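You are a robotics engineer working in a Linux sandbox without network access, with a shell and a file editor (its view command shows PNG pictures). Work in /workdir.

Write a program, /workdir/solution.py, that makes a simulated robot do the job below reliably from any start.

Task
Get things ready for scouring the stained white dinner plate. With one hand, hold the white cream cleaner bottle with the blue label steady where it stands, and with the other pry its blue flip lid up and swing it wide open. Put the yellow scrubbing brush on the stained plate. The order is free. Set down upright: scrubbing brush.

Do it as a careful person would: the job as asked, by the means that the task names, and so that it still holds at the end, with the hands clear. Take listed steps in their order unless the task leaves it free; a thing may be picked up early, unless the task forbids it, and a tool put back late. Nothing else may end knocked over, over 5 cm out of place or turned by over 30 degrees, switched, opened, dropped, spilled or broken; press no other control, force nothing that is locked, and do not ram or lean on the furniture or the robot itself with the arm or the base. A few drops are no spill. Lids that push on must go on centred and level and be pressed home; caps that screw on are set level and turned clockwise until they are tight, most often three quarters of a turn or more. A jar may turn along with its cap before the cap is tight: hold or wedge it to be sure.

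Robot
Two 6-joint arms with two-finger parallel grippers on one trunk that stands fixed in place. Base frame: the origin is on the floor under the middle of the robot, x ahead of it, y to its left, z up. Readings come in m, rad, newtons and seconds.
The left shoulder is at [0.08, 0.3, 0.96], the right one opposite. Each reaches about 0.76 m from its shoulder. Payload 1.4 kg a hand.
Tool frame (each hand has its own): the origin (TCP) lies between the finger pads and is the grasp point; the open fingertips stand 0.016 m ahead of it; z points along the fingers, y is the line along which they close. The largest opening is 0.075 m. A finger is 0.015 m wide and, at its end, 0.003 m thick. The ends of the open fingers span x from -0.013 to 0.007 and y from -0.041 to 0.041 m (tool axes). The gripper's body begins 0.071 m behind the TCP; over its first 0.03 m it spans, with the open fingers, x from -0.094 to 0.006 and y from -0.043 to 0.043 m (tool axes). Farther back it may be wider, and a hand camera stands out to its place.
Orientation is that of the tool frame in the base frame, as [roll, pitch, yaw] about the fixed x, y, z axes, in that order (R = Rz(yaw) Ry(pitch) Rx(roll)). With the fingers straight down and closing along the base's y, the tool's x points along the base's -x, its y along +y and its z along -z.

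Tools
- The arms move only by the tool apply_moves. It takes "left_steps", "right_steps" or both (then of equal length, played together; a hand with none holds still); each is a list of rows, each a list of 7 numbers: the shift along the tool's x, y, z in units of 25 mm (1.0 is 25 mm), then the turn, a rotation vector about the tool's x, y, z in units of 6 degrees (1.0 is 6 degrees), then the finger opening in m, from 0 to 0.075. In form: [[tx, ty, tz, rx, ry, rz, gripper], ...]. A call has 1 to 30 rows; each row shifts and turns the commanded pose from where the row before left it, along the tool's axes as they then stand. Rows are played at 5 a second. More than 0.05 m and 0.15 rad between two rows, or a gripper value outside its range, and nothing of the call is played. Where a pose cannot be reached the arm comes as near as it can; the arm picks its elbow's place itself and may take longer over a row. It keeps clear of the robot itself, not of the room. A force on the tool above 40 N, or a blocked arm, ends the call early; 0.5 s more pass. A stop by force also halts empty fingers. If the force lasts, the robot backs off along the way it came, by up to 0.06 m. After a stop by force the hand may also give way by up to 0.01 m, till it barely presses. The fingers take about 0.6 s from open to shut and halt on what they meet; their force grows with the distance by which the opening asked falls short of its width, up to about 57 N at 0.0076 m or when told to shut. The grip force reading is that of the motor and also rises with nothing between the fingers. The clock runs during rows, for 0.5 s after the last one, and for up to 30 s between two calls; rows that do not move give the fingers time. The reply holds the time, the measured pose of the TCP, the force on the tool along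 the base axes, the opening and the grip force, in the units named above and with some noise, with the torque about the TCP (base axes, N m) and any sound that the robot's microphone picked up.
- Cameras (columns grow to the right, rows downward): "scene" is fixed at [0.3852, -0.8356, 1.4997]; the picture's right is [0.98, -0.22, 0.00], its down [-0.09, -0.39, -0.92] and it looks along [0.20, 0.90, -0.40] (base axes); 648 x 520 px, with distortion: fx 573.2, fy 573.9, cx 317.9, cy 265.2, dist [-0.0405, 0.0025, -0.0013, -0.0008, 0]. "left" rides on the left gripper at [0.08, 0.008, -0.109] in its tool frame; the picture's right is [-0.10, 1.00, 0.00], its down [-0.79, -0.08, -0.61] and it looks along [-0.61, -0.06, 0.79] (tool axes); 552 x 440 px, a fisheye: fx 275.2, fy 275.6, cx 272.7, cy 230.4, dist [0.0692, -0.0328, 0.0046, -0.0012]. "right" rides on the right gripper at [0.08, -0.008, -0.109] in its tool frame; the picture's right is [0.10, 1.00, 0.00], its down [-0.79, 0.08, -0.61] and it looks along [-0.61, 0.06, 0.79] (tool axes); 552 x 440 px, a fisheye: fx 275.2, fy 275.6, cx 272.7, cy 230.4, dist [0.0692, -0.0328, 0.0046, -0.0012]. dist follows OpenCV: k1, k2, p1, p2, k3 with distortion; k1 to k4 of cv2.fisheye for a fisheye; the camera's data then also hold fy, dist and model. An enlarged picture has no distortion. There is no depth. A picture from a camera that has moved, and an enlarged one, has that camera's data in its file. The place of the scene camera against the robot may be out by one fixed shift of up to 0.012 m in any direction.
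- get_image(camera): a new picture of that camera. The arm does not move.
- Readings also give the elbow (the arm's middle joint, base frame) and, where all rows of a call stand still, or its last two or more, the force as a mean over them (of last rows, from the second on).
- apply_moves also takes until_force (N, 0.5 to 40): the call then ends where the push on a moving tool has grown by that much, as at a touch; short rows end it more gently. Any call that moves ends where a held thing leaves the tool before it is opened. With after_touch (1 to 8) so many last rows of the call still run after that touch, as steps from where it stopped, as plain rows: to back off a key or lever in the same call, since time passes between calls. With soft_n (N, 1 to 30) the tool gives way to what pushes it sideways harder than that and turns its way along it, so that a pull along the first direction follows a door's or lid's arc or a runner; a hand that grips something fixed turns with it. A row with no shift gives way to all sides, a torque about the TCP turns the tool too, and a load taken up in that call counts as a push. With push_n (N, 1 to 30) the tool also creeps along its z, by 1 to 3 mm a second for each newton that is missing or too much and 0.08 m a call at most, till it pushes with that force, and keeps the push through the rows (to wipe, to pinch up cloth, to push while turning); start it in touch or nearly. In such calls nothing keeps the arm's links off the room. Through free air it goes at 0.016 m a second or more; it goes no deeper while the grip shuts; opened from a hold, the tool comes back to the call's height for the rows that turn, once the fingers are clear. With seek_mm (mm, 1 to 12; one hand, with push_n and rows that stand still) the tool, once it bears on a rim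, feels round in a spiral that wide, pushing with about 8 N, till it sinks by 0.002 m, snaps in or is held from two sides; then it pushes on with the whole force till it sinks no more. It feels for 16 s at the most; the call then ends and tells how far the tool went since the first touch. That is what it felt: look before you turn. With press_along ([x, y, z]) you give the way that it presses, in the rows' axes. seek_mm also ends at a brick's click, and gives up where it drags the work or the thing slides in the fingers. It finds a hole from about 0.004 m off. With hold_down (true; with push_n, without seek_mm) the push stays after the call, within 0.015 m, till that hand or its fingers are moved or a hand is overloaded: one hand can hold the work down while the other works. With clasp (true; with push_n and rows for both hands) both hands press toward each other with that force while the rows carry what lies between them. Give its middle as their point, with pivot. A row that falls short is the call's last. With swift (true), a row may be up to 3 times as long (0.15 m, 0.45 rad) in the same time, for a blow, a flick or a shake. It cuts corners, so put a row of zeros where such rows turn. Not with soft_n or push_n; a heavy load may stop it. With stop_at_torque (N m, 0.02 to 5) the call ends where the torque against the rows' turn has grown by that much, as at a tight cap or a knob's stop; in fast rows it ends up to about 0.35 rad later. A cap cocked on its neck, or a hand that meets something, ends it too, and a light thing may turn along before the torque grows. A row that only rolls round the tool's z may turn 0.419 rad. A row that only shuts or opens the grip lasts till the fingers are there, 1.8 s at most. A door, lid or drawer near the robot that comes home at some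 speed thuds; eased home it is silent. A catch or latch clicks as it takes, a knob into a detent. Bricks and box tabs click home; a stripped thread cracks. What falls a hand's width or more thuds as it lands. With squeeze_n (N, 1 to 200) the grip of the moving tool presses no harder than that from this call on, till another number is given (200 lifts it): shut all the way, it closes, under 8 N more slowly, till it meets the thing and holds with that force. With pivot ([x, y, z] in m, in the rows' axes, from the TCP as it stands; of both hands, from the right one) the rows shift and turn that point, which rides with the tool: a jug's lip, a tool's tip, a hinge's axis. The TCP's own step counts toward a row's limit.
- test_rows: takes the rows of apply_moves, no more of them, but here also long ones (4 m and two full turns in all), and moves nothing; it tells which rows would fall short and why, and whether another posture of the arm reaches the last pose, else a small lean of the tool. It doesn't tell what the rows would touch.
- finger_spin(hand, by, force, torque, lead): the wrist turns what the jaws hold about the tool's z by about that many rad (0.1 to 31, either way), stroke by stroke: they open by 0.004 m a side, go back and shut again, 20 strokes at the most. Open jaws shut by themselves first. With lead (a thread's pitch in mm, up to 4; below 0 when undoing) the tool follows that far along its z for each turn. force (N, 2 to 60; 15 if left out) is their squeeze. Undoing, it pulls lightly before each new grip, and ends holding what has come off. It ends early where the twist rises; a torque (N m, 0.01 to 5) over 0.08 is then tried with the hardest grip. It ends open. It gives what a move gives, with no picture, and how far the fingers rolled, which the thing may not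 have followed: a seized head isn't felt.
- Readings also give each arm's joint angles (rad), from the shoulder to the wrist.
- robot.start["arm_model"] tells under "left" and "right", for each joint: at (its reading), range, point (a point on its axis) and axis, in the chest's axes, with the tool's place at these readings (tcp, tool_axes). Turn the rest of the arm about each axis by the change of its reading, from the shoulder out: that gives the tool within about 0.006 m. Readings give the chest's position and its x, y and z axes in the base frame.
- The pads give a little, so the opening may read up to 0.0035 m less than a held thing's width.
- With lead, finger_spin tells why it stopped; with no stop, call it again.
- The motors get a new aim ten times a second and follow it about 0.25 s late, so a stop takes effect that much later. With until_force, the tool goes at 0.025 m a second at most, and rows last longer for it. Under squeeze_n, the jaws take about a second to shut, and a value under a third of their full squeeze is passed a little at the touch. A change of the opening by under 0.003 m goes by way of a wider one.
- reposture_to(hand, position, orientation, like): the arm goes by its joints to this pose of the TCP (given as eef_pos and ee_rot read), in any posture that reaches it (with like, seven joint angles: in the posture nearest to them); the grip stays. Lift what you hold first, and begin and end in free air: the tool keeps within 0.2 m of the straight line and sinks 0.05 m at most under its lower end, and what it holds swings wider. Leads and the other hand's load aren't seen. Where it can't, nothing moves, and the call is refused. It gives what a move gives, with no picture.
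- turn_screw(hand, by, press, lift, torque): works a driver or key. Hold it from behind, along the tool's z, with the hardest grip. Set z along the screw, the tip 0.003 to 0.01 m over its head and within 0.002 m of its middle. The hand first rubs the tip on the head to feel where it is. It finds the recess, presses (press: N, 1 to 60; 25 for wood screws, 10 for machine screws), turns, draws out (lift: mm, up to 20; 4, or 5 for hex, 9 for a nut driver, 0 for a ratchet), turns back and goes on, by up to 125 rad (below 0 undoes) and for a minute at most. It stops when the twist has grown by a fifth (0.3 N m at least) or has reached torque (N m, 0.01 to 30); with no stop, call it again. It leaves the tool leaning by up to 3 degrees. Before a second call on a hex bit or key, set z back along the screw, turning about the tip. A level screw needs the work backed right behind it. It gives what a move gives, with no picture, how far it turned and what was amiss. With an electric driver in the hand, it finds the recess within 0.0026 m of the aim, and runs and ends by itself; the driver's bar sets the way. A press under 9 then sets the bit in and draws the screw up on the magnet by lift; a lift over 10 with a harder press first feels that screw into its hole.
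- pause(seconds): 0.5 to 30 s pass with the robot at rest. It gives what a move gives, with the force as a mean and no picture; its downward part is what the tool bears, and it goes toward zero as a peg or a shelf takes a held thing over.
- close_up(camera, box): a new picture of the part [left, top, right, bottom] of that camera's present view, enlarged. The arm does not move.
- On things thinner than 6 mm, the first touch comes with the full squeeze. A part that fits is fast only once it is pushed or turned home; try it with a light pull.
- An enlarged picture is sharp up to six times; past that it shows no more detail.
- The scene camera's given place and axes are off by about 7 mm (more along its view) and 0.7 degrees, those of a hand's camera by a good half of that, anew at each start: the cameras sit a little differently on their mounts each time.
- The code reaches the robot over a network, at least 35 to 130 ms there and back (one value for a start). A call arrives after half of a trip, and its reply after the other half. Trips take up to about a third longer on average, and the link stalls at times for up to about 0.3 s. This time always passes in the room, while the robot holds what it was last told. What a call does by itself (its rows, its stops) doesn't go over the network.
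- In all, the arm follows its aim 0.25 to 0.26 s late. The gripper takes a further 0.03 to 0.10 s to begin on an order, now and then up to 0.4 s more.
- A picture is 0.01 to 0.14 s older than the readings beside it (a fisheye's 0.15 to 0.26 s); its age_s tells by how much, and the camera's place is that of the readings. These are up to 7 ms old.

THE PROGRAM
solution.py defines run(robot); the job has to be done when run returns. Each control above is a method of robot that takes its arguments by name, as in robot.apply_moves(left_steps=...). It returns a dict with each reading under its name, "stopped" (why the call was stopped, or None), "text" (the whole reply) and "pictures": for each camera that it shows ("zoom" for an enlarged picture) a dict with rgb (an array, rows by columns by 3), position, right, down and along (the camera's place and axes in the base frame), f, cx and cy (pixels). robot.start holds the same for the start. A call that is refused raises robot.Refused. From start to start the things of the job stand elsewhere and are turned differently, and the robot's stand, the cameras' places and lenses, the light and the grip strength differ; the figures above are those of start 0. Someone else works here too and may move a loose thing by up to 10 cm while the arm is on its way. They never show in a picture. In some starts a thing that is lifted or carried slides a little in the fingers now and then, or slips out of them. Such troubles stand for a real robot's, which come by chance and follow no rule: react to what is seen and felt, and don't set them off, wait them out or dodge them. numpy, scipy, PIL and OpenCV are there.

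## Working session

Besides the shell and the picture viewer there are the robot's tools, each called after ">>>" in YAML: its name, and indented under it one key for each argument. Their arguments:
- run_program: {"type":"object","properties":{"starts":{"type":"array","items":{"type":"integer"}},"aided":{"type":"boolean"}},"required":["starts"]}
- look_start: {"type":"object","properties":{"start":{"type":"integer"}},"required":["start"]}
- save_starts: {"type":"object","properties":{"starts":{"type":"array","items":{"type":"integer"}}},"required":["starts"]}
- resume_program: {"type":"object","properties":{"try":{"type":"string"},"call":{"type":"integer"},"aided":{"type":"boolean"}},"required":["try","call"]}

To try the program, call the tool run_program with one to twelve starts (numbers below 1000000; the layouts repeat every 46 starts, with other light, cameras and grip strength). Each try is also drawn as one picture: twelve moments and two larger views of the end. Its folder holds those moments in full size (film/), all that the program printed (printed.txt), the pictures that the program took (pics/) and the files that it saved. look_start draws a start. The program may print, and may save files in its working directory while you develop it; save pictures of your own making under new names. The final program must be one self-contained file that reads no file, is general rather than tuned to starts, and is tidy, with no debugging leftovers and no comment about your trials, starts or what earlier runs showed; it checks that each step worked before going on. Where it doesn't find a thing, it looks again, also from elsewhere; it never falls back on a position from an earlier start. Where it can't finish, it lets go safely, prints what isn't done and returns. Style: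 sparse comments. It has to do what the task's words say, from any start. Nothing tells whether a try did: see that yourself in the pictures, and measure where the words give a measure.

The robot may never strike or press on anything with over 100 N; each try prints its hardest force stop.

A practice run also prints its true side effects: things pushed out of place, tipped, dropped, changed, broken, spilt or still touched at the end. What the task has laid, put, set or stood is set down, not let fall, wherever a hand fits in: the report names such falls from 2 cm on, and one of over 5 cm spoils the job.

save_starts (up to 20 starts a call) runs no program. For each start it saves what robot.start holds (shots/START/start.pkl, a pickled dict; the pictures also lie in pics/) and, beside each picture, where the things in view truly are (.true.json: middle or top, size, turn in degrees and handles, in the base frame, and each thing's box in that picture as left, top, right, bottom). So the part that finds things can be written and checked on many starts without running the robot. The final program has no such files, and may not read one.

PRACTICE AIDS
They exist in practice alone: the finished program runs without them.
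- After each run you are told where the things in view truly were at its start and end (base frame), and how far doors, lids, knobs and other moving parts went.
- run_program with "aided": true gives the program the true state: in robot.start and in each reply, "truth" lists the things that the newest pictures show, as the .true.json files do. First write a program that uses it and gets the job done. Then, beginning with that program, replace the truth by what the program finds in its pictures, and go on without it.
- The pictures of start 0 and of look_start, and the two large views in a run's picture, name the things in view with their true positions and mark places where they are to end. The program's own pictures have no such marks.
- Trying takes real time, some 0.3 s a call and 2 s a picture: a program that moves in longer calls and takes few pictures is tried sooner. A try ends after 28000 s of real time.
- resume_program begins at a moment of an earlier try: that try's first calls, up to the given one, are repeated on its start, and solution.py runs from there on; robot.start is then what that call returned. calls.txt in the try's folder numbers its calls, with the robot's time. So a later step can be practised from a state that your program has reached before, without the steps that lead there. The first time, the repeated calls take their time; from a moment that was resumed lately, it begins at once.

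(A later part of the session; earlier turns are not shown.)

```bash
cd /workdir; cat src/2_plan.py
```

```text
# ---------------------------------------------------------------- arms and plans

UPPER, FORE, WRIST, BEND = 0.264, 0.2521, 0.074, 13.8
TCP = np.array([0.0435, 0, 0.1666])
LOWEST, HIGHEST = np.array([-147, -88, 0, -88, -88, -118]), np.array([147, 118, 175, 88, 88, 118])
OPEN, STANDOFF, LIFT = 0.075, 0.09, 0.058
PRY_HEIGHTS = 0.0025, 0.0045, 0.001, 0.006


def tool(heading, tilt):
    """Fingers toward the heading, tilted down, closing level."""
    return spin(Z, heading) @ spin(Y, 90 + np.asarray(tilt))


def trunk(side):
    return np.array([0.06, 0.3 * side, 0.96])


def posture(side, T):
    """Joint angles (degrees) for tool poses, and how much reach (m) the arm has to spare there."""
    x, y, z = (T[..., :3, k] for k in range(3))
    w = apply(T, -TCP)[..., 0, :] - trunk(side)
    out = unit(w * [1, 1, 0])
    pitch = (np.arctan2((z * out).sum(-1), z[..., 2]) + 1) % (2 * np.pi) - 1
    r, h = (w * out).sum(-1) - 0.02 - WRIST * np.sin(pitch), w[..., 2] - WRIST * np.cos(pitch)
    elbow = np.arccos(np.clip((r * r + h * h - UPPER ** 2 - FORE ** 2) / (2 * UPPER * FORE), -1, 1))
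    lean = np.arctan2(r, h) - np.arctan2(FORE * np.sin(elbow), UPPER + FORE * np.cos(elbow))
    axis = out * np.cos(pitch)[..., None] - Z * np.sin(pitch)[..., None]
    swivel = np.arcsin(np.clip((z * np.cross(Z, out)).sum(-1), -1, 1))
    roll = np.arctan2(-(y * axis).sum(-1), (x * axis).sum(-1))
    q = np.stack([np.arctan2(w[..., 1], w[..., 0]), lean, elbow, pitch - lean - elbow, swivel, roll], -1)
    return np.degrees(q) + [0, 0, BEND, -BEND, 0, 0], UPPER + FORE - np.hypot(r, h)


def links(side, q):
    """Frames of the forearm, the wrist and the tool."""
    q = np.moveaxis(q, -1, 0)
    shoulder = shift(trunk(side)) @ spin(Z, q[0]) @ shift(0.02 * X) @ spin(Y, q[1])
    forearm = shoulder @ shift(UPPER * Z) @ spin(Y, q[2] - BEND)
    wrist = forearm @ shift(FORE * Z) @ spin(Y, q[3] + BEND) @ shift(WRIST * Z)
    return forearm, wrist, wrist @ spin(X, -q[4]) @ spin(Z, q[5]) @ shift(TCP)


FOREARM = np.array([[0, 0, z, 0.045] for z in np.linspace(0, FORE, 5)])
MOTORS = np.array([[0, 0, 0, 0.038], [-0.07, 0, 0, 0.04]])
PALM = np.array([[x, y, -0.086, 0.019] for x in (-0.077, -0.044, -0.011) for y in (-0.03, 0, 0.03)]
                + [[-0.0435, 0, -0.125, 0.033], [0.02, 0, -0.115, 0.014]]
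                + [[0.05, 0, -0.115, 0.012], [0.08, 0, -0.109, 0.022]])
SIGHTLINE = np.linspace([0.07, 0, -0.095, 0], [0.015, 0, -0.02, 0], 8)
FINGER = [(0.009, 0.006, 1), (-0.012, 0.008, 2), (-0.036, 0.012, 3), (-0.06, 0.015, 4)]


def limbs(side, q, opening=None):
    """Balls that fill an arm; without an opening, the fingers are left out."""
    fingers = [[0.005 - r - 0.8 * (0.009 - z) * k / max(n - 1, 1), s * (opening / 2 + r), z, r]
               for z, r, n in FINGER for k in range(n) for s in (-1, 1) if opening is not None]
    shapes = FOREARM, MOTORS, np.vstack([PALM] + fingers)
    return np.concatenate([carried(T, balls) for T, balls in zip(links(side, q), shapes)], -2)


def gap(balls, others):
    flat = balls.reshape(-1, 4)
    nearest = (cdist(flat[:, :3], others[:, :3]) - others[:, 3]).min(1) - flat[:, 3]
    return nearest.reshape(balls.shape[:-1]).min(-1)


def headroom(balls):
    return (balls[..., 2] - balls[..., 3]).min(-1) - COUNTER


def unease(room, wanted):
    """No cost with the wanted room to spare, 1 with a third of it, and steeply more below."""
    return (np.maximum(1 - room / wanted, 0) * 1.5) ** 2 + 2000 * np.maximum(0.004 - room, 0)


def strain(side, T, opening, obstacles, target=None):
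    """Cost of tool poses. The fingers alone may touch the target."""
    q, reach = posture(side, T)
    slack = np.minimum(reach, 0.002 * np.minimum(q - LOWEST, HIGHEST - q).min(-1))
    cost, near = unease(slack, 0.03), slack > -0.01
    cost = np.where(near, cost, cost + 100)
    if near.any():
        body = limbs(side, q[near], opening)
        cost[near] += unease(headroom(body), 0.025)
        cost[near] += unease(gap(body, obstacles), 0.035)
        if target is not None:
            cost[near] += unease(gap(body[:, :len(FOREARM) + len(MOTORS) + len(PALM)], target), 0.015)
    return cost


def grid(*values):
    return np.array(list(product(*values)), float).T


def route(side, start, goal, opening, obstacles):
    """Tool poses along the cheapest of many two-leg paths of the joints."""
    a, b = posture(side, np.stack([start, goal]))[0]
    detours = np.random.default_rng(0).normal(size=(150, 6)) * [15, 20, 20, 20, 10, 0] * np.c_[np.linspace(0, 1.5, 150)]
    via, t = ((a + b) / 2 + detours)[:, None], np.c_[np.linspace(0, 1, 11)[1:]]
    q = np.concatenate([a + (via - a) * t, via + (b - via) * t], 1)
    body, poses = limbs(side, q, opening), links(side, q)[2]
    cost = unease(gap(body, obstacles), 0.08) + unease(headroom(body), 0.05)
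    cost += unease(0.002 * np.minimum(q - LOWEST - [0, 0, BEND, 0, 0, 0], HIGHEST - q).min(-1), 0.02)
    cost += unease(poses[..., 0, 3] - 0.15, 0.05) + unease(1.45 - body[..., 2].max(-1), 0.05)
    return poses[np.argmin(cost.mean(1) + 0.003 * norm(detours, axis=1))]


def shortfall(side, T):
    """How far a pose lies beyond the reach of a bent arm; a straight one reads its own friction as a great force."""
    return max(0.0065 - posture(side, T)[1], 0)


def reachable(side, T):
    return shift(shortfall(side, T) * unit(trunk(side) - T[:3, 3])) @ T


def difference(a, b):
    """Shift and turn (degrees) from pose a to pose b, in a's axes."""
    d = inv(a) @ b
    return d[:3, 3], np.degrees(Rotation.from_matrix(d[:3, :3]).as_rotvec())


def between(a, b, share):
    """The pose that lies this share of the way from a to b."""
    T = shift(a[:3, 3] + share * (b - a)[..., :3, 3])
    turn = Rotation.from_matrix(a[:3, :3].T @ b[..., :3, :3]).as_rotvec()
    T[..., :3, :3] = a[:3, :3] @ Rotation.from_rotvec(share * turn).as_matrix()
    return T


def backed(T, distance, rise=0.0):
    """The pose drawn back along the fingers, but never downward."""
    return shift(rise * Z - distance * unit(np.minimum(T[..., :3, 2], [1, 1, 0]))) @ T


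Grips = namedtuple("Grips", "poses costs opening")  # tool poses in the brush's frame
Carry = namedtuple("Carry", "cost side grip opening spot", defaults=[None] * 4)


def astride():
    """Over the handle of a standing brush."""
    tilts = 16, 20, 25, 30, 37, 45, 55, 68
    end, roll, tilt, offset = grid((0, 180), range(-36, 37, 12), tilts, (0, 0.016, 0.032))
    poses = shift(BRUSH.bar) @ spin(Z, end) @ along(-X, offset) @ spin(X, roll) @ shift(-0.004 * Z) @ tool(0, tilt)
    return Grips(poses, 20 * offset + abs(tilt - 37) / 60 + (roll / 20) ** 2, 0.06)


def looped(brush, point, leans, opening):
    """With one finger in the loop of a fallen brush; the finger's flare must pass the handle's legs."""
    way, (skew, lean, roll) = np.sign(brush[6]), grid(range(-63, 64, 9), leans, (-90, 90))
    poses = shift(np.multiply(point, [1, way, 1])) @ spin(X, way * lean) @ tool(skew - 90 * way, 0) @ spin(Z, roll)
    costs = (skew / 45) ** 2 + ((lean - 5) / 20) ** 2 + 100 * (way * poses[:, 1, 0] > 0.5)
    return Grips(poses @ shift(-0.008 * Z), costs, opening)


def pick_costs(side, brush, grips, obstacles):
    picks = BRUSH.pose(brush) @ grips.poses
    cost = grips.costs + strain(side, picks, grips.opening, obstacles[side], BRUSH.solid(brush))
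    return cost + 0.5 * strain(side, backed(picks, STANDOFF, 0.02), grips.opening, obstacles[side])


def plan_carry(brush, grips, spots, extra, obstacles):
    """The best hand, grip and spot to set the brush on."""
    goals, plans = np.stack([BRUSH.pose(spot) for spot in spots]), [Carry(np.inf)]
    for side in (1, -1):
        cost = pick_costs(side, brush, grips, obstacles)
        for k in np.flatnonzero(cost < min(20, cost.min() + 8)):
            grip = grips.poses[k]
            pick, drops = BRUSH.pose(brush) @ grip, goals @ grip
            way = shift(LIFT * Z) @ np.stack([between(pick, drops, share) for share in (0.15, 0.35, 0.6, 0.8, 1)])
            swept = carried(way @ inv(grip), BRUSH.balls)
            total = unease(np.minimum(gap(swept, obstacles[side]), headroom(swept)), 0.025)
            total = (total + 0.5 * strain(side, way, 0.03, obstacles[side])).max(0)
            total += cost[k] + extra + 0.5 * strain(side, drops, 0.03, obstacles[side])
            plans.append(Carry(total.min(), side, grip, grips.opening, spots[total.argmin()]))
    return min(plans, key=lambda plan: plan.cost)


def plate_spots(plate, swings):
    """Spots on the plate, the brush's length toward the nearer arm, and their costs."""
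    outward = unit(min((plate[:2] - trunk(side)[:2] for side in (1, -1)), key=norm))
    swing, end, short = grid(swings, (0, 180), np.linspace(0, 0.05, 6))
    spots = [[*(plate[:2] - distance * outward), COUNTER + 0.011, 0, 0, azimuth(outward) + turn, 0]
             for distance, turn in zip(short, swing + end)]
    return np.array(spots), (short / 0.02) ** 2 + abs(swing) / 100


def counter_spots(brush, origin, turns, roll, obstacles):
    """Spots near the brush or where it first stood, within easy reach but off the counter's edge, and their costs."""
    places = [brush[:2]] + [origin[:2]] * int(norm((origin - brush)[:2]) > 0.05)
    offsets = [(0, 0), (0, -0.07), (0, 0.07)] + [(0.02, -0.08), (0.02, 0.08), (0, -0.13), (0, 0.13)] * bool(roll)
    spots = np.array([[np.clip(0.55, x - 0.06, x + 0.02) - back, y + aside, COUNTER, 0, 0, brush[5] + turn, roll]
                      for (x, y), (back, aside), turn in product(places, offsets, turns)])
    room = gap(np.stack([BRUSH.solid(spot) for spot in spots]), np.vstack(list(obstacles.values())))
    return spots, 3 + 10 * norm((spots - brush)[:, :2], axis=1) + unease(room, 0.05)


def plan_placing(brush, plate, origin, obstacles):
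    """The carry to the plate or, where no grip suits both ends, to a spot that turns the brush for it."""
    grips = astride()
    direct = plan_carry(brush, grips, *plate_spots(plate, range(-30, 31, 10)), obstacles)
    if direct.cost < 6:
        return direct
    spots, costs = counter_spots(brush, origin, (-90, -60, -30, 30, 60, 90), 0, obstacles)
    costs += [plan_carry(spot, grips, *plate_spots(plate, [0]), obstacles).cost for spot in spots]
    return min(direct, plan_carry(brush, grips, spots, costs, obstacles), key=lambda plan: plan.cost)


def plan_centring(brush, plate, obstacles):
    """The slide that takes the brush nearer the plate's middle; the handle's near corner gives the longest reach."""
    end, roll, tilt = grid((0, 180), range(-24, 25, 12), (16, 18, 20, 25, 30, 37))
    poses = shift(BRUSH.bar) @ spin(Z, end) @ shift([-0.052, 0, -0.004]) @ spin(X, roll) @ tool(0, tilt)
    grips = Grips(poses @ shift(-0.007 * Z), abs(tilt - 25) / 60 + (roll / 15) ** 2, 0.06)
    spots, extra = plate_spots(plate, range(-30, 31, 10))
    gain = norm(brush[:2] - plate[:2]) - norm(spots[:, :2] - plate[:2], axis=1)
    extra = 3 * extra + (wrap(spots[:, 5] - brush[5]) / 25) ** 2 + 100 * (gain < 0.01)
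    ends, plans = np.stack([BRUSH.pose(spot) for spot in spots])[:, None] @ grips.poses, []
    for side in (1, -1):
        cost = pick_costs(side, brush, grips, obstacles) + strain(side, ends, 0.03, obstacles[side]) + extra[:, None]
        n, k = np.unravel_index(cost.argmin(), cost.shape)
        plans.append(Carry(cost[n, k], side, grips.poses[k], grips.opening, spots[n]))
    return min(plans, key=lambda plan: plan.cost)


def plan_righting(brush, origin, obstacles):
    """Stands a fallen brush up by its handle or, where that cannot be had, first shifts it by its block."""
    handle, block = looped(brush, BRUSH.bar, (0, 10, 20), 0.04), looped(brush, BRUSH.block, (-30, -15, 0, 15), 0.066)
    direct = plan_carry(brush, handle, *counter_spots(brush, origin, range(0, 360, 20), 0, obstacles), obstacles)
    if direct.cost < 9:
        return direct
    spots, costs = counter_spots(brush, origin, range(0, 360, 30), np.sign(brush[6]) * BRUSH.fallen, obstacles)
    costs += [3 + 2 * min(pick_costs(side, spot, handle, obstacles).min() for side in (1, -1)) for spot in spots]
    return min(direct, plan_carry(brush, block, spots, costs, obstacles), key=lambda plan: plan.cost)


def pinches(angle, heading, tilt, height=0.0025):
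    """Tool poses, in the bottle's frame, that take the lid by its sides; a shut one just above the seam."""
    if angle < 15:
        return CAP.swing(angle) @ shift(height * Z) @ tool(heading, tilt) @ shift([-0.0055, 0, -0.004])
    return shift(apply(CAP.swing(angle), 0.005 * Z)[0] + 0.002 * Z) @ tool(heading, tilt) @ shift(-0.002 * Z)


def plan_stroke(side, bottle, obstacles, holder):
    """Gives (cost, heading and tilt in the bottle's frame, the degrees to swing)."""
    obstacles = np.vstack([obstacles, holder + [0, 0, 0, 0.008]])
    facing, skew, tilt = grid((90, -90), range(-40, 41, 8), range(-30, 61, 6))
    start, plans = pinches(bottle[6], facing + skew, tilt), []
    cost = (skew / 25) ** 2 + strain(side, frame(bottle) @ start, 0.06, obstacles, BOTTLE.solid(bottle))
    cost += 0.3 * strain(side, backed(frame(bottle) @ start, STANDOFF, 0.02), 0.06, obstacles)
    sightline = carried(frame(bottle) @ start, SIGHTLINE)
    cost += unease(np.maximum(gap(sightline, holder) + 0.02, 0.004), 0.04) * (4 if bottle[6] < 15 else 1)
    worst = 0
    for turn in (12, 24, 36):
        ends = frame(bottle) @ CAP.swing(turn) @ start
        worst = np.maximum(worst, strain(side, ends, 0.04, obstacles, BOTTLE.solid(bottle)))
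        middle = tilt + np.sign(facing) * turn / 2
        total = cost + worst + ((middle - 10) / 40) ** 2 + (36 / turn - 1) * (2 if bottle[6] < 15 else 1)
        k = total.argmin()
        plans.append((total[k], facing[k] + skew[k], tilt[k], turn))
    return min(plans)


def bottle_grips():
    """Tool poses in the bottle's frame and their costs: across its flat body or, from any side, round its shoulder."""
    end, skew, tilt, height, depth = grid((0, 180), range(-21, 22, 7), (4, 12, 20), (-0.11, -0.09), (0.002, 0.016))
    body = along(Z, height) @ tool(end + skew, tilt) @ along(-Z, depth)
    costs = (skew / 12) ** 2 + 30 * depth * (1 + abs(skew) / 4) + abs(tilt - 12) / 40
    heading, tilt, depth = grid(range(0, 360, 12), (-26, -18, -10), (0.002, 0.008))
    shoulder = shift(-0.03 * Z) @ tool(heading, tilt) @ along(-Z, depth)
    return np.vstack([body, shoulder]), np.r_[costs, 4 + 60 * depth]


GRIPS, GRIP_COSTS = bottle_grips()


def grip_costs(side, bottle, obstacles):
    holds = frame(bottle) @ GRIPS
    cost = GRIP_COSTS + strain(side, holds, 0.06, obstacles, BOTTLE.solid(bottle))
    cost += 0.5 * unease(posture(side, holds @ shift(0.01 * Z))[1], 0.005) * (GRIPS[:, 2, 3] > -0.06)
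    return cost + 0.5 * strain(side, backed(holds, STANDOFF, 0.02), OPEN, obstacles)


def plan_hold(bottle, obstacles):
    """Gives (cost, side, grip) of the hold that leaves the other hand the most room at the lid."""
    best = 30, None, None
    for side in (1, -1):
        cost = grip_costs(side, bottle, obstacles)
        for k in np.argsort(cost)[:40]:
            total, holder = cost[k], limbs(side, posture(side, frame(bottle) @ GRIPS[k])[0], 0.05)
            for angle, weight in ((0, 1), (112, 0.5), (60, 0.5)):
                if total < best[0]:
                    total += weight * plan_stroke(-side, np.r_[bottle[:6], angle], obstacles, holder)[0]
            if total < best[0]:
                best = total, side, GRIPS[k]
    return best


def nearest_hold(bottle, obstacles, least):
    """Gives (place, side, grip) for the nearest place, at least so far off, where both hands can work on the bottle."""
    far = max((1, -1), key=lambda side: norm(bottle[:3] - trunk(side)))
    for distance in (0, 0.01, 0.02, 0.03, 0.04, 0.05, 0.06, 0.08, 0.1, 0.14):
        if distance >= least:
            place = np.r_[bottle[:2] + distance * unit((trunk(far) - bottle[:3])[:2]), bottle[2:]]
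            cost, side, grip = plan_hold(place, obstacles)
            if side and (cost < 20 or not distance):
                return place, side, grip
    return None, None, None
```

```bash
cd /workdir; cat src/3_robot.py
```

```text
# ---------------------------------------------------------------- the robot

class Trouble(Exception):
    """A step did not work."""


class Camera:
    def __init__(self, robot, name):
        self.robot, self.name, self.lens, self.error = robot, name, None, np.zeros(3)

    def view(self, pose, points=None, margin=0.0):
        """The whole picture, or an enlarged one round the points. The pose is that of what carries the camera."""
        error = pose[:3, :3] @ self.error
        if points is None or self.lens is None:
            view = View(self.robot.get_image(camera=self.name)["pictures"][self.name], error)
            self.lens = view.moved(inv(pose))
            if points is None:
                return view
        box = self.lens.moved(pose).box(points, margin)
        return View(self.robot.close_up(camera=self.name, box=box)["pictures"]["zoom"], error)


class Arm:
    def __init__(self, robot, side):
        self.robot, self.side, self.name = robot, side, "left" if side > 0 else "right"
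        self.camera = Camera(robot, self.name)
        self.rest = shift([0.27, 0.3 * side, 1.15]) @ tool(-25 * side, 48)
        self.aside = shift([0.22, 0.52 * side, 1.28]) @ tool(60 * side, -15)
        self.read(robot.start)
        self.aim, self.bias = self.pose, np.eye(4)  # the commanded pose is bias @ aim
        self.jaw, self.wide, self.exit = OPEN, OPEN, None

    def read(self, reply):
        self.pose = shift(reply[self.name + "_eef_pos"])
        self.pose[:3, :3] = Rotation.from_euler("xyz", reply[self.name + "_ee_rot"]).as_matrix()
        self.opening = reply[self.name + "_opening"]

    def view(self, points=None, margin=0.0):
        return self.camera.view(self.pose, points, margin)

    def solid(self):
        return limbs(self.side, posture(self.side, self.pose)[0], self.opening)

    def play(self, rows, **options):
        for k in range(0, len(rows), 30):
            reply = self.robot.apply_moves(**{self.name + "_steps": rows[k:k + 30]}, **options)
            self.read(reply)
            if reply["stopped"] or any("out of reach" in key for key in reply):
                self.aim, self.bias = self.pose, np.eye(4)
                if reply["stopped"]:
                    raise Trouble(f"the {self.name} hand was stopped: {reply['stopped']}")
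                return

    def move(self, *poses, step=0.012, turn=4.0):
        rows = []
        for goal in (reachable(self.side, T) for T in poses):
            offset, rotation = difference(self.aim, goal)
            n = int(max(norm(offset) / step, norm(rotation) / turn)) + 1
            shifts = offset / n @ spin(rotation, np.arange(n) / n)[:, :3, :3]
            rows += [[*(row / 0.025), *(rotation / n / 6), self.jaw] for row in shifts]
            self.aim = goal
        self.play(np.array(rows).tolist())

    def jaws(self, opening, squeeze=200):
        self.jaw, self.wide = opening, opening or self.wide
        self.play([[0, 0, 0, 0, 0, 0, opening]] * 3, squeeze_n=squeeze)

    def settle(self, goal):
        """Goes there, shakes off the joints' friction and makes up for the rest; gives how far off it stays."""
        for _ in range(3):
            goal = reachable(self.side, goal)
            q = posture(self.side, goal)[0]
            sway = np.outer([1, -0.9, 0.75, -0.6, 0.45, -0.3, 0.15, 0, 0], [0.8, 0.8, -1.1, 1.4, -1.8, 2.2])
            self.move(goal)
            self.move(*links(self.side, q + sway)[2], step=0.04, turn=8)
            command = self.bias @ self.aim
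            stretch = (command - self.pose)[:3, 3]
            self.aim = shift(max(norm(stretch) - 0.022, 0) * unit(stretch)) @ self.pose
            self.bias = command @ inv(self.aim)
            offset, rotation = difference(self.pose, goal)
            if norm(offset) < 0.002 and norm(rotation) < 1.5:
                break
        return norm(offset)

    def route(self, goal, obstacles):
        return route(self.side, self.aim, reachable(self.side, goal), self.opening, obstacles)

    def travel(self, *poses):
        """Moves fast and comes to rest, since a picture is older than its readings."""
        self.move(*poses, poses[-1], poses[-1], step=0.035, turn=8)

    def carry(self, *poses):
        """Goes from pose to pose, making up for how far the arm sags."""
        for pose in poses:
            self.move(shift(0.9 * (self.aim - self.pose)[2, 3] * Z) @ pose, step=0.02)

    def slide(self, end):
        """Draws what the hand holds to a pose, making up for how far the arm trails, and then stops pulling."""
        for _ in range(4):
            self.move(shift((self.aim - self.pose)[:3, 3] * [0.9, 0.9, 0]) @ end, step=0.005, turn=2)
        self.move(shift((self.pose - end)[:3, 3] * [1, 1, 0]) @ end)

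    def lower(self):
        """Goes down till what the hand holds bears on something."""
        for _ in range(14):
            before = self.pose[2, 3]
            self.move(shift(-0.01 * Z) @ self.aim, step=0.005)
            if before - self.pose[2, 3] < 0.005 and self.pose[2, 3] - self.aim[2, 3] > 0.012:
                break
        self.move(shift((self.pose[2, 3] - self.aim[2, 3] - 0.003) * Z) @ self.aim)

    def prepare(self):
        """Rises clear of the counter and checks its camera against its own fingertips."""
        x, y, z = self.pose[:3, 3]
        self.travel(shift([min(x, 0.27), y, max(z, 0.93)]) @ tool(0, 80), shift([0.26, y, max(z, 1.05)]) @ tool(0, 65),
                    self.rest, shift([0.27, 0.38 * self.side, 1.25]) @ tool(15 * self.side, 10))
        for pose in (self.aside, self.aside @ spin(Y, -20), self.aside @ spin(X, 25 * self.side)):
            self.travel(pose)
            error = mount_error(self.view(apply(self.pose, FINGERTIPS), 0.028).moved(inv(self.pose)))
            if error is not None:
                self.camera.error = error
                break
        self.travel(self.rest)


class Job:
    def __init__(self, robot):
        self.arms = {side: Arm(robot, side) for side in (1, -1)}
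        self.scene = Camera(robot, "scene")
        self.known, self.glimpses, self.holder, self.home, self.origin = {}, {}, None, None, None
        self.set_down, self.lid_touched, self.failed_pries, self.alarms, self.short = False, False, 0, 0, 0.0

    def obstacles(self, side=None, but=None):
        things = [thing.solid(x) for thing, x in self.known.items() if thing is not but]
        return np.vstack(things + ([self.arms[-side].solid()] if side else []))

    # ------------------------------------------------------------ looking

    def lookouts(self):
        """The fixed camera, the hands' cameras, then all again with the arms elsewhere."""
        yield self.scene, np.eye(4)
        for arm in self.arms.values():
            yield arm.camera, arm.pose
        for arm in self.arms.values():
            arm.exit = 0.0, 0.0
            arm.travel(arm.aside)
            yield self.scene, np.eye(4)
            for heading in (0, -50):
                arm.travel(arm.rest, shift(arm.rest[:3, 3]) @ tool(heading * arm.side, 58))
                yield arm.camera, arm.pose
            self.withdraw(arm)

    def look(self, thing, camera, pose):
        """The quality and the parameters of the thing's best fit from one lookout."""
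        fixed, best = camera is self.scene, (0.0, None)
        lean = 1 if fixed and thing is not BRUSH else 4
        spread = [0.1, 0.1, 0.012 if fixed else 0.03, lean, lean, 10, 0.2]
        last = [self.known[thing]] if thing in self.known else []
        for x in last + candidates(camera.view(pose), thing):
            x = np.r_[x[:6], (last or [x])[0][6:]]
            view = camera.view(pose, thing.corners(x), 0.06)
            for y, doubt in thing.stances(x):
                quality, y = locate(view, thing, turned(y, thing.yaws), 0.04, spread)
                doubt += 0.01 * max(norm(y[3:5]) - 10, 0) + 5 * max(abs(y[2] - x[2]) - 2.5 * spread[2], 0)
                best = max(best, (quality * thing.whole(view, y) - doubt, y), key=lambda item: item[0])
                if best[0] > 0.8:
                    break
            if best[0] > thing.sure:
                break
        quality, x = best
        if quality > thing.likely and thing is PLATE and fixed:
            camera.error[2] += COUNTER - x[2]
        if quality > thing.likely and thing is BOTTLE and self.lid_touched:
            x[6] = locate_lid(camera.view(pose, x[:3] + 0.01 * Z, 0.07), x, [x[6], *LID_ANGLES])[1][6]
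        return best

    def find(self, thing):
        quality, x = self.glimpses.pop(thing, (0.0, None))
        for n, lookout in enumerate(self.lookouts()):
            quality, x = max((quality, x), self.look(thing, *lookout), key=lambda item: item[0])
            if quality > (thing.sure if n < 2 else thing.likely):
                break
        for arm in self.arms.values():
            self.withdraw(arm)
        if quality <= thing.likely:
            raise Trouble(f"the {thing.name} is not to be seen")
        if thing is BRUSH and (norm(x[3:5]) > 6 or self.off_centre(x) < 0.06):  # wholly or partly on the plate
            self.known[thing] = np.r_[x[:2], COUNTER + 0.008, x[3:]]
        else:
            self.known[thing] = np.r_[standing(thing, x, x[5])[:6], x[6:]]

    def drift(self, thing):
        """How far the fixed camera sees a thing moved since it was found."""
        x = self.known[thing]
        arms = np.vstack([arm.solid() for arm in self.arms.values()])
        view = self.scene.view(np.eye(4), thing.corners(x), 0.11).hide(arms, x[:3])
        guesses = turned(x, x[5] + np.array([0, -20, 20]))
        quality, now = locate(view, thing, guesses, 0.11, [0.1, 0.1, 0.004, 1, 1, 10, 0.2])
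        moved = (now - x)[:3] * [1, 1, 0]
        return moved * (quality > 0.72 and norm(moved) > 0.025)

    def expect(self, thing):
        """Breaks off if the thing has been moved; after a few such alarms, the hand's own sight decides."""
        if self.alarms < 3 and self.drift(thing).any():
            self.alarms += 1
            if thing is BOTTLE:
                self.home = None
            raise Trouble(f"the {thing.name} has been moved")

    def hand_view(self, arm, x, points, margin):
        view = arm.view(points, margin)
        return view if self.holder is None else view.hide(carried(frame(x), self.holder) + [0, 0, 0, 0.004], x[:3])

    def sight(self, arm, thing, x, radius):
        """The thing's parameters as this hand sees them."""
        view = self.hand_view(arm, x, thing.corners(x), radius + 0.01)
        spread = [radius / 2] * 3 + ([4, 4, 5, 0.2] if radius > 0.03 else [1.5, 1.5, 2, 0.2])
        guesses = [x] + [np.r_[x[:3] + d, x[3:]] for d in product((-radius / 4, radius / 4), repeat=3)]
        quality, seen = locate(view, thing, guesses, radius, spread)
        if quality < thing.least:
            raise Trouble(f"the {arm.name} hand does not see the {thing.name} where it was")
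        return seen

    def sight_lid(self, arm, x, angles):
        view = self.hand_view(arm, x, CAP.corners(x), 0.022)
        quality, seen = locate_lid(view, x, angles)
        if quality < 0.7 and self.lid_touched:
            quality, seen = locate_lid(view, x, [*angles, *LID_ANGLES])
        if quality < 0.4:
            raise Trouble(f"the {arm.name} hand does not see the lid")
        self.known[BOTTLE][6] = seen[6]
        return seen

    # ------------------------------------------------------------ coming and going

    def approach(self, arm, thing, grip, loose=True):
        """Brings the open fingers to a grip, by sight; gives the thing's parameters as this hand sees them."""
        x, arm.exit = self.known[thing], (0.0, 0.0)
        path = arm.route(backed(thing.pose(x) @ grip, STANDOFF, 0.02), self.obstacles(arm.side))
        for leg in (path[:13], path[13:]):
            arm.travel(*leg)
            if loose:
                self.expect(thing)
        x = self.sight(arm, thing, x, 0.05)
        for distance in (0.07, 0.035, 0):
            arm.exit = STANDOFF - distance, 0.02
            if arm.settle(backed(thing.pose(x) @ grip, distance)) > 0.014:
                raise Trouble(f"something is in the {arm.name} hand's way")
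            if distance:
                x = self.sight(arm, thing, x, 0.015)
        return x

    def withdraw(self, arm):
        if arm.exit is not None:
            distance, rise = arm.exit
            arm.jaws(arm.wide)
            arm.move(backed(arm.aim, distance / 2), backed(arm.aim, distance, rise))
            arm.exit = 0.0, 0.0
            arm.travel(*arm.route(arm.rest, self.obstacles(arm.side)))
            arm.exit = None

    # ------------------------------------------------------------ the brush

    def off_centre(self, brush):
        return norm(brush[:2] - self.known[PLATE][:2])

    def brush_placed(self):
        brush = self.known[BRUSH]
        return self.off_centre(brush) < 0.06 and BRUSH.pose(brush)[2, 2] > np.cos(np.radians(15))

    def brush_short(self):
        return self.brush_placed() and self.off_centre(self.known[BRUSH]) > 0.015

    def grasp_brush(self, arm, plan, squeeze=200):
        arm.jaws(plan.opening)
        try:
            seen = self.approach(arm, BRUSH, plan.grip)
        except Trouble:
            quality, x = self.look(BRUSH, arm.camera, arm.pose)
            self.glimpses[BRUSH] = min(quality, BRUSH.sure), x
            raise
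        if BRUSH.upright(self.known[BRUSH]):
            arm.exit = 0.02, 0.07
        arm.jaws(0, squeeze)
        if not 0.013 < arm.opening < plan.opening - 0.012:
            raise Trouble("the fingers missed the brush")
        return seen

    def place_brush(self):
        """One carry of the brush: onto the plate, or a step toward that."""
        brush, self.set_down = self.known[BRUSH], False
        if self.origin is None:
            self.origin = brush
        obstacles = {side: self.obstacles(side, BRUSH) for side in self.arms}
        if BRUSH.upright(brush):
            plan = plan_placing(brush, self.known[PLATE], self.origin, obstacles)
        else:
            plan = plan_righting(brush, self.origin, obstacles)
        if plan.cost > 40:
            raise Trouble("the brush or the plate is out of reach")
        arm = self.arms[plan.side]
        seen = self.grasp_brush(arm, plan)
        try:
            self.carry_brush(arm, plan.grip, plan.spot, seen[2] - brush[2])
        finally:
            if arm.opening > 0.012:
                arm.lower()
            held = arm.pose @ inv(plan.grip)
            self.known[BRUSH] = standing(BRUSH, apply(held, BRUSH.middle)[0], azimuth(held[:3, 0]))
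        self.set_down = True

    def carry_brush(self, arm, grip, spot, height_error):
        """Brings the held brush over the spot and corrects by what the fixed camera sees."""
        start, drop = shift(LIFT * Z) @ arm.aim, BRUSH.pose(spot) @ grip
        end = BRUSH.pose(spot) @ inv(BRUSH.pose(self.known[BRUSH])) @ start
        end[:3, 3] = drop[:3, 3] + (height_error + COUNTER + LIFT - spot[2]) * Z
        arm.carry(start, *(between(start, end, share) for share in np.linspace(0, 1, 8)))
        arm.settle(end)
        drift = self.drift(PLATE) if spot[2] > COUNTER else np.zeros(3)
        x = np.r_[spot[:3] + (arm.pose - drop)[:3, 3], spot[3:]]
        view = self.scene.view(np.eye(4), BRUSH.corners(x), 0.06)
        quality, found = locate(view, BRUSH, [x], 0.05, [0.02, 0.02, 0.02, 5, 5, 6, 0.2])
        miss = spot[:3] + drift - (found if quality > 0.5 else x)[:3]
        arm.settle(shift(miss * [1, 1, 0]) @ arm.aim)

    def centre_brush(self):
        """Slides the brush off the rim into the middle of a plate that was too far to carry it to."""
        brush = self.known[BRUSH]
        plan = plan_centring(brush, self.known[PLATE], {side: self.obstacles(side, BRUSH) for side in self.arms})
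        if plan.cost > 25:
            raise Trouble("the plate's middle is out of reach")
        arm = self.arms[plan.side]
        self.grasp_brush(arm, plan, 16)
        end = BRUSH.pose(plan.spot) @ inv(BRUSH.pose(brush)) @ arm.pose
        end[2, 3] = arm.pose[2, 3]
        arm.slide(end)
        arm.lower()
        self.known[BRUSH] = plan.spot

    # ------------------------------------------------------------ the bottle

    def lid_open(self):
        return self.known[BOTTLE][6] > 120

    def check_reach(self, arm, pose):
        if shortfall(arm.side, pose) > 0.01:
            self.short = shortfall(arm.side, pose)
            raise Trouble(f"the bottle is too far for the {arm.name} hand")

    def grasp_bottle(self, arm, grip):
        arm.jaws(OPEN)
        seen = self.approach(arm, BOTTLE, grip)
        self.check_reach(arm, frame(seen) @ grip)
        if self.home is None:
            self.home = self.known[BOTTLE].copy()
        arm.jaws(0, 40)
        if not 0.03 < arm.opening < 0.072:
            raise Trouble("the fingers missed the bottle")
        return seen

    def slide_bottle(self, goal):
        bottle, obstacles = self.known[BOTTLE], self.obstacles(but=BOTTLE)
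        side = min(self.arms, key=lambda side: norm(bottle[:3] - trunk(side)))
        cost = grip_costs(side, bottle, obstacles) + grip_costs(side, goal, obstacles)
        if cost.min() > 40:
            raise Trouble("the bottle is out of reach")
        arm = self.arms[side]
        seen = self.grasp_bottle(arm, GRIPS[cost.argmin()])
        arm.slide(frame(seen + goal - bottle) @ inv(frame(seen)) @ arm.pose)
        self.known[BOTTLE] = np.r_[goal[:6], bottle[6]]

    def open_lid(self):
        bottle, obstacles = self.known[BOTTLE], self.obstacles(but=BOTTLE)
        short, self.short = self.short, 0.0
        place, side, grip = nearest_hold(bottle, obstacles, short)
        if side is None:
            raise Trouble("the bottle is out of reach of one hand")
        if short or norm(place - bottle) > 0.025:  # less may be the fixed camera's error, so the hand tries first
            return self.slide_bottle(place)
        holder, opener = self.arms[side], self.arms[-side]
        seen = self.grasp_bottle(holder, grip)
        holder.move(shift(-0.015 * Z) @ holder.aim)
        self.holder = carried(inv(frame(seen)), holder.solid())
        try:
            self.swing_lid(opener)
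        finally:
            self.holder = None
            self.withdraw(opener)
            holder.move(shift(0.015 * Z) @ holder.aim)
            self.straighten(holder, opener)

    def straighten(self, holder, opener):
        """A stroke can tip the bottle in the grip, about the line of its hinge; if so, this stands it up again."""
        x, pivot = self.known[BOTTLE], holder.pose[:3, 3]
        guesses = [np.r_[x[:3], -angle * frame(x)[:2, 0], x[5:]] for angle in (0, 6, 12, 18)]
        view = opener.view(BOTTLE.corners(x), 0.07).hide(holder.solid(), x[:3])
        quality, seen = locate(view, BOTTLE, guesses, 0.05, [0.03, 0.03, 0.03, 10, 10, 5, 0.2])
        if quality > BOTTLE.likely and norm(seen[3:5]) > 7:
            holder.move(frame(np.r_[pivot, -seen[3:5], 0]) @ shift(-pivot) @ holder.aim, turn=2)

    def swing_lid(self, arm):
        """Pinches the lid by its sides and turns it about its hinge, stroke by stroke, as far as the wrist allows."""
        def stroke(x):
            return plan_stroke(arm.side, x, self.obstacles(but=BOTTLE), carried(frame(x), self.holder))[1:]

        arm.jaws(0.06)
        x = self.approach(arm, BOTTLE, pinches(self.known[BOTTLE][6], *stroke(self.known[BOTTLE])[:2]), loose=False)
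        x, idle, lead = self.sight_lid(arm, x, LID_ANGLES if self.lid_touched else [0]), 0, 0.003
        while x[6] < 143 and idle < 4:
            heading, tilt, turn = stroke(x)
            height = PRY_HEIGHTS[self.failed_pries % len(PRY_HEIGHTS)]
            for _ in range(4):
                pinch = frame(x) @ pinches(x[6], heading, tilt, height)
                offset, rotation = difference(arm.pose, pinch)
                if norm(offset) < (0.0015 if x[6] < 15 else 0.003) and norm(rotation) < 4:
                    break
                arm.settle(pinch)
                x = self.sight_lid(arm, x, [x[6]])
            before, self.lid_touched = x[6], True
            arm.jaws(0, 200 if before < 15 else 10)
            turn = min(turn, 152 - before) if arm.opening > 0.028 else 0
            if turn:
                share = np.linspace(0, 1, 13)[1:]
                onward = (frame(x) @ CAP.swing(before + turn))[:3, 2]  # the lead takes up the arm's play
                arm.move(*(along(onward, lead * share) @ frame(x) @ CAP.swing(turn * share) @ inv(frame(x)) @ arm.aim))
            arm.jaws(0.06)
            x[6] = before + 0.95 * turn
            x = self.sight_lid(arm, x, before + np.linspace(0, turn + 8, 7) if turn else LID_ANGLES)
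            lead = min(lead + 0.005 * (before >= 15 and x[6] < before + turn / 2), 0.013)
            if x[6] < before + 5:
                idle += 1
                self.check_reach(arm, pinch)
            self.failed_pries += x[6] < 6

    # ------------------------------------------------------------ the whole

    def survey(self):
        for thing in (PLATE, BOTTLE, BRUSH):
            self.find(thing)

    def bottle_home(self):
        moved = np.zeros(7) if self.home is None else self.known[BOTTLE] - self.home
        return norm(moved[:2]) < 0.028 and abs(wrap(moved[5])) < 18

    def attempt(self, step):
        """Runs a step and brings both hands back; tells whether it met no trouble."""
        fine = True
        for action in [step] + [lambda arm=arm: self.withdraw(arm) for arm in self.arms.values()] * 2:
            try:
                action()
            except (Trouble, self.scene.robot.Refused, ValueError, cv2.error) as trouble:
                print(trouble)
                fine = False
        return fine

    def work(self):
        goals = ((lambda: self.brush_placed() and self.set_down, self.place_brush, 9),
                 (lambda: not self.brush_short(), self.centre_brush, 2),
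                 (self.lid_open, self.open_lid, 7),
                 (self.bottle_home, lambda: self.slide_bottle(self.home), 2))
        tries = [0] * len(goals)
        while self.attempt(self.survey) or self.attempt(self.survey):
            due = [k for k, (done, _, limit) in enumerate(goals) if tries[k] < limit and not done()]
            if not due:
                return True
            tries[due[0]] += 1
            self.attempt(goals[due[0]][1])
        return False


def run(robot):
    job = Job(robot)
    for arm in job.arms.values():
        job.attempt(arm.prepare)
    if not job.work():
        print("Not done: the things could not all be found, so the job is unfinished or unchecked.")
        return
    if not job.brush_placed():
        print("Not done: the brush does not stand on the plate.")
    if not job.lid_open():
        print("Not done: the bottle's lid is not wide open.")
    if not job.bottle_home():
        print("Not done: the bottle is not back in its place.")
```

```bash
cd /workdir; cat dev/t75.py; cat dev/t74.py; cat dev/ed.py; cat dev/far_hook.py; cat dev/hook.py; cat dev/sum.py; nproc
```

```text
import sys,glob,os
os.environ['OMP_NUM_THREADS']='1'
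import numpy as np
sys.dont_write_bytecode=True
sys.path.insert(0,'dev');from lay import LAY
from scipy.spatial import cKDTree,ConvexHull,Delaunay
exec(''.join(open(f).read() for f in sorted(glob.glob((sys.argv[1] if len(sys.argv)>1 else 'src')+'/[0-9]*.py'))))
def cloud(v,h=0.003):
    v=np.array(v,float);D=Delaunay(v);g=np.stack(np.meshgrid(*[np.arange(a,b+h,h) for a,b in zip(v.min(0),v.max(0))]),-1).reshape(-1,3);return np.vstack([v,g[D.find_simplex(g)>=0]])
def box(x,y,z): return cloud(list(product(x,y,z)),0.005)
def hand(w):
    P={}
    for s in (1,-1):
        f=np.array([[.007,0,.016],[-.006,0,.016],[.007,.003,.016],[-.006,.003,.016],[-.094,0,-.062],[-.094,.008,-.062],[-.094,0,-.071],[-.094,.008,-.071],[.007,0,-.071],[.007,.024,-.071],[.007,.024,-.062],[-.04,.02,-.071]])
        f[:,1]=s*(f[:,1]+w/2);P['f%d'%s]=cloud(f)
    P['palm']=box((-.094,.006),(-.043,.043),(-.101,-.071));P['cam']=box((.064,.096),(-.016,.016),(-.125,-.093));P['stalk']=box((0,.07),(-.006,.006),(-.125,-.113))
    return P
def true_gap(A,wa,B,wb):
    a={k:apply(A,v) for k,v in H[wa].items()};b={k:cKDTree(apply(B,v)) for k,v in H[wb].items()}
    return min((t.query(p)[0].min(),ka,kb) for ka,p in a.items() for kb,t in b.items())
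H={w:hand(w) for w in(0.06,0.046)}
def one(s):
    T=LAY[s];b=T['cream cleaner'];x=standing(BOTTLE,b['centre'],b['yaw']);pl=standing(PLATE,T['dinner plate']['centre'])
    obs=np.vstack([PLATE.solid(pl),BRUSH.solid(standing(BRUSH,pl,10))])
    place,side,grip=nearest_hold(x,obs,0.04 if s==27 else 0);x=place
    cost=plan_hold(x,obs)[0]
    Hd=frame(x)@grip;hb=limbs(side,posture(side,Hd)[0],0.046);o=f'{s:2d} c{cost:4.1f} {side:2d} h{azimuth(grip[:3,2]):4.0f} t{np.degrees(np.arcsin(-grip[2,2])):3.0f} z{grip[2,3]*1000:4.0f}';worst=1
    for ang in (0,25,60,112):
        c,h,t,turn=plan_stroke(-side,np.r_[x[:6],ang],obs,hb);S=frame(x)@pinches(ang,h,t);E=frame(x)@CAP.swing(turn)@pinches(ang,h,t)
        g=min(true_gap(P,0.06,Hd,0.046) for P in (S,E));worst=min(worst,g[0])
        o+=f' | {c:4.1f} h{h:4.0f} t{t:3.0f} +{turn} g{g[0]*1000:2.0f}'+(f' {g[1]}/{g[2]}' if ang==0 else '')
    return worst,o
if __name__=='__main__':
    from multiprocessing import Pool
    R=Pool(2).map(one,range(46),1)
    for w,o in sorted(R)[:16]: print(o)
import re,glob,numpy as np
n=0
for f in sorted(glob.glob('runs/05[4-9]*_start*/dbg.txt')+glob.glob('runs/06*_start*/dbg.txt')):
    plan=None;held=0;S=[];ang=0;lid=False
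    for l in open(f):
        if l.startswith('plan'): plan=l[5:].strip();held=0;lid=False
        if '(0, 40)' in l: held=1
        m=re.search(r'Cap q.*?\|(-?\d+)\] true',l)
        if m: ang=int(m[1]);lid=True
        m=re.match(r'  settle (\w+) (\d) \[(.*?)\] \[(.*?)\] stretch \[(.*?)\]',l)
        if m and held:
            e=np.linalg.norm([float(a) for a in m[3].split()]);s=np.array([float(a) for a in m[5].split()])
            if np.linalg.norm(s)>15 or e>4.5: S.append(f'{plan if not S else ""} a{ang} e{e:.0f} s{np.linalg.norm(s):.0f}')
    n+=1
    if S: s=int(f.split('start')[1].split('/')[0]);print(f[5:-8],s%46,*S[:8])
print(n)
V,P,R='/workdir/src/1_vision.py','/workdir/src/2_plan.py','/workdir/src/3_robot.py'
def sub(path, old, new):
    s=open(path).read(); assert s.count(old)==1,(path,old,s.count(old)); open(path,'w').write(s.replace(old,new))
def _gb(s,c,a,o):
    arm,grip=a;T=frame(o)@grip;_say('  hold',arm.name,'spare %.1f'%(1000*posture(arm.side,T)[1]),'seen-known',((o-s.known[BOTTLE])[:3]*1000).round(),'open',arm.opening,_err(arm,T))
_wrap(Job,'grasp_bottle',_gb)


import pickle as _pk, time as _tm
_S=dict(truth={},n=0,calls=0,log=open('dbg.txt','w'))
def _say(*a): print(*a,file=_S['log'],flush=True)
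def _tx(thing):
    T=_S['truth']
    if thing.name in('bottle','lid'):
        t=T.get('cream cleaner');l=T.get('cream cleaner flip lid',{})
        return None if t is None else np.array([*t['centre'][:2],t['centre'][2]+0.1025,t['tilt'],0,t['yaw'],l.get('now',0)])
    t=T.get('scrubbing brush' if thing.name=='brush' else 'dinner plate')
    return None if t is None else np.array([*t['centre'][:2],t['foot_top_z'][0],t['tilt'],0,t['yaw']])
def _f(x): return '-' if x is None else '[%.0f %.0f %.0f|%.1f %.1f %.1f'%(*x[:3]*1000,*x[3:6])+('|%.0f]'%x[6] if len(x)>6 else ']')
_locate=locate
def locate(view,thing,guesses,radius,spread):
    q,x=_locate(view,thing,guesses,radius,spread)
    if thing is not CAP: _log(view,thing,guesses,radius,spread,q,x)
    return q,x
_ll=locate_lid
def locate_lid(view,x0,angles):
    q,x=_ll(view,x0,angles);_log(view,CAP,[x0],list(angles),None,q,x);return q,x
def _log(view,thing,guesses,radius,spread,q,x):
    _S['n']+=1
    im=view.rgb.astype(np.uint8).copy();im[...,1]=np.where(view.clear<.5,np.minimum(im[...,1],215)+40,im[...,1]);S=Silhouette(view,thing,x);i,j,sh,n=S.outline(thing.grain);P=thing.placed(x,S.vertices)
    for u in view.project(P[i]*(1-sh)+P[j]*sh): cv2.circle(im,(int(u[0]*16),int(u[1]*16)),20,(255,0,0),-1,cv2.LINE_AA,4)
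    cv2.imwrite('fit%02d.jpg'%_S['n'],im[...,::-1])
    v=copy.copy(view);v.rgb=v.rgb.round().astype(np.uint8);v.clear=v.clear.astype(np.uint8)
    _pk.dump((v.__dict__,type(thing).__name__,guesses,radius,spread,q,x,_tx(thing)),open('fit%02d.pkl'%_S['n'],'wb'))
    _say('fit%02d c%d'%(_S['n'],_S['calls']),type(thing).__name__,'q%.2f'%q,_f(x),'true',_f(_tx(thing)),'S' if norm(view.pos-_S['scene'])<0.05 else 'H',radius if thing is not CAP else '')
class _Spy:
    def __init__(s,r): s._r=r;s.start=r.start;_S['scene']=np.array(r.start.get('pictures',{}).get('scene',{}).get('position',[0.385,-0.836,1.5]));s.Refused=r.Refused
    def __getattr__(s,k):
        def f(**a):
            r=getattr(s._r,k)(**a);_S['calls']+=1
            for t in r.get('truth',[]): _S['truth'][t['name']]=t
            if r.get('stopped') or any('reach' in n for n in r) or 'sound' in r['text'].lower(): _say('c%d'%_S['calls'],k,r['stopped'],[l[:150] for l in r['text'].split('\n') if 'reach' in l or 'sound' in l.lower()])
            return r
        return f
def _wrap(cls,name,fn):
    old=getattr(cls,name)
    def new(s,*a,**k):
        c=_S['calls'];out=old(s,*a,**k);fn(s,c,a,out);return out
    setattr(cls,name,new)
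def _err(s,T): o,r=difference(T,s.pose);return f'{(o*1000).round(1)} {r.round(1)}'
_wrap(Arm,'settle',lambda s,c,a,o:_say('  settle',s.name,(_S['calls']-c)//2,_err(s,a[0]),'stretch',((s.bias@s.aim-s.pose)[:3,3]*1000).round()))
_wrap(Arm,'jaws',lambda s,c,a,o:_say('  c%d jaws'%_S['calls'],s.name,a,s.opening,_err(s,s.aim)) if a[0]==0 or _VERBOSE else 0)
_wrap(Arm,'lower',lambda s,c,a,o:_say('  lower',_S['calls']-c,_err(s,s.aim),s.opening))
_wrap(Arm,'prepare',lambda s,c,a,o:_say('  mount',s.name,(s.camera.error*1000).round(1)))
def _carry(s,*poses):
    z=[]
    for p in poses: _oc(s,p);z.append(round((s.pose-p)[2,3]*1000))
    _say('  carry',z)
_oc=Arm.carry;Arm.carry=_carry
_Q=[]
def _ql(s,c,a,o): _Q.append((len(a),posture(s.side,s.aim)[0],posture(s.side,s.pose)[0],s.jaw));_pk.dump(_Q,open('q.pkl','wb'))
_wrap(Arm,'move',_ql)
def _ht(G): return 'h%.0f t%.0f r%.0f'%(azimuth(G[:3,2]),np.degrees(np.arcsin(-G[2,2])),np.degrees(np.arcsin(G[2,1]*.99999)))
_pb,_pr,_ph=plan_placing,plan_righting,plan_hold
def _pl(n,p): _say('plan %s %.1f'%(n,p[0]),*((p[1],_ht(p[2]),'w%.0f'%(p[3]*1000),_f(p[4])) if p[1] else ()));return p
def plan_placing(*a): return _pl('brush',_pb(*a))
def plan_righting(*a): return _pl('right',_pr(*a))
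def plan_hold(*a):
    p=_ph(*a);_say('plan hold %.1f'%p[0],*((p[1],_ht(p[2]),'z%.0f'%(p[2][2,3]*1000)) if p[1] else ()));return p
_print=print
def print(*a,**k):
    _print(*a,**k)
    if not k: _say('*',*a)
_run=run
def run(robot):
    _run(_Spy(robot))
_pc=plan_centring
def plan_centring(*a): return _pl('centre',_pc(*a))
_wrap(Arm,'slide',lambda s,c,a,o:_say('  slide',_err(s,a[0])))
import sys,glob,re,os
runs=sorted(glob.glob('/workdir/runs/*'));k=sys.argv[1] if len(sys.argv)>1 else runs[-1].split('/')[-1][:3]
for d in sorted(glob.glob(f'/workdir/runs/{k}_*'),key=lambda d:int(d.split('start')[1])):
    s=int(d.split('start')[1]);o=[f'{s}({s%46})'];low=[]
    if len(sys.argv)>2 and str(s) not in sys.argv[2:]: continue
    for l in open(d+'/dbg.txt') if os.path.exists(d+'/dbg.txt') else []:
        l=l.strip()
        if l.startswith('plan'): o.append('|'+re.sub(r' \[.*','',l[5:]))
        elif l.startswith('fit'):
            q=float(re.search(r'q([\d.]+)',l)[1]);n=l.split()[2]
            if q<0.45 and not l.endswith('S 0.11') and not l.endswith('S 0.04'): o.append(f'{l[3:5]}{n[:2]}q{q}')
            if n=='Cap':
                a=re.findall(r'\|(-?\d+)\]',l);t=re.search(r'true \[.*?\|([\d.]+)',l)
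                e=('S' if ' S' in l else '')+f'{abs(int(a[0]))}'+(f'/{abs(int(a[1]))}' if len(a)>1 else '')+(f'^{t[1]}' if t and float(t[1])>2 else '')
                if o[-1]!=e: o.append(e)
        elif 'jaws' in l:
            w=float(re.search(r'\) ([\d.]+) ',l)[1]);o.append(f'J{w*1000:.0f}')
        elif re.match(r'c\d+ ',l): o.append('!'+re.sub(r"apply_moves|None|hand out of reach, approached as far as the arm can|the commanded pose is now the measured one|\(1 is at the shoulder\)",'',l)[:110].replace('stopped in','').replace('the held thing left the tool','SLIP'))
        elif l.startswith('*') and 'was stopped' not in l: o.append(l[:60])
    print(' '.join(o))
2
```

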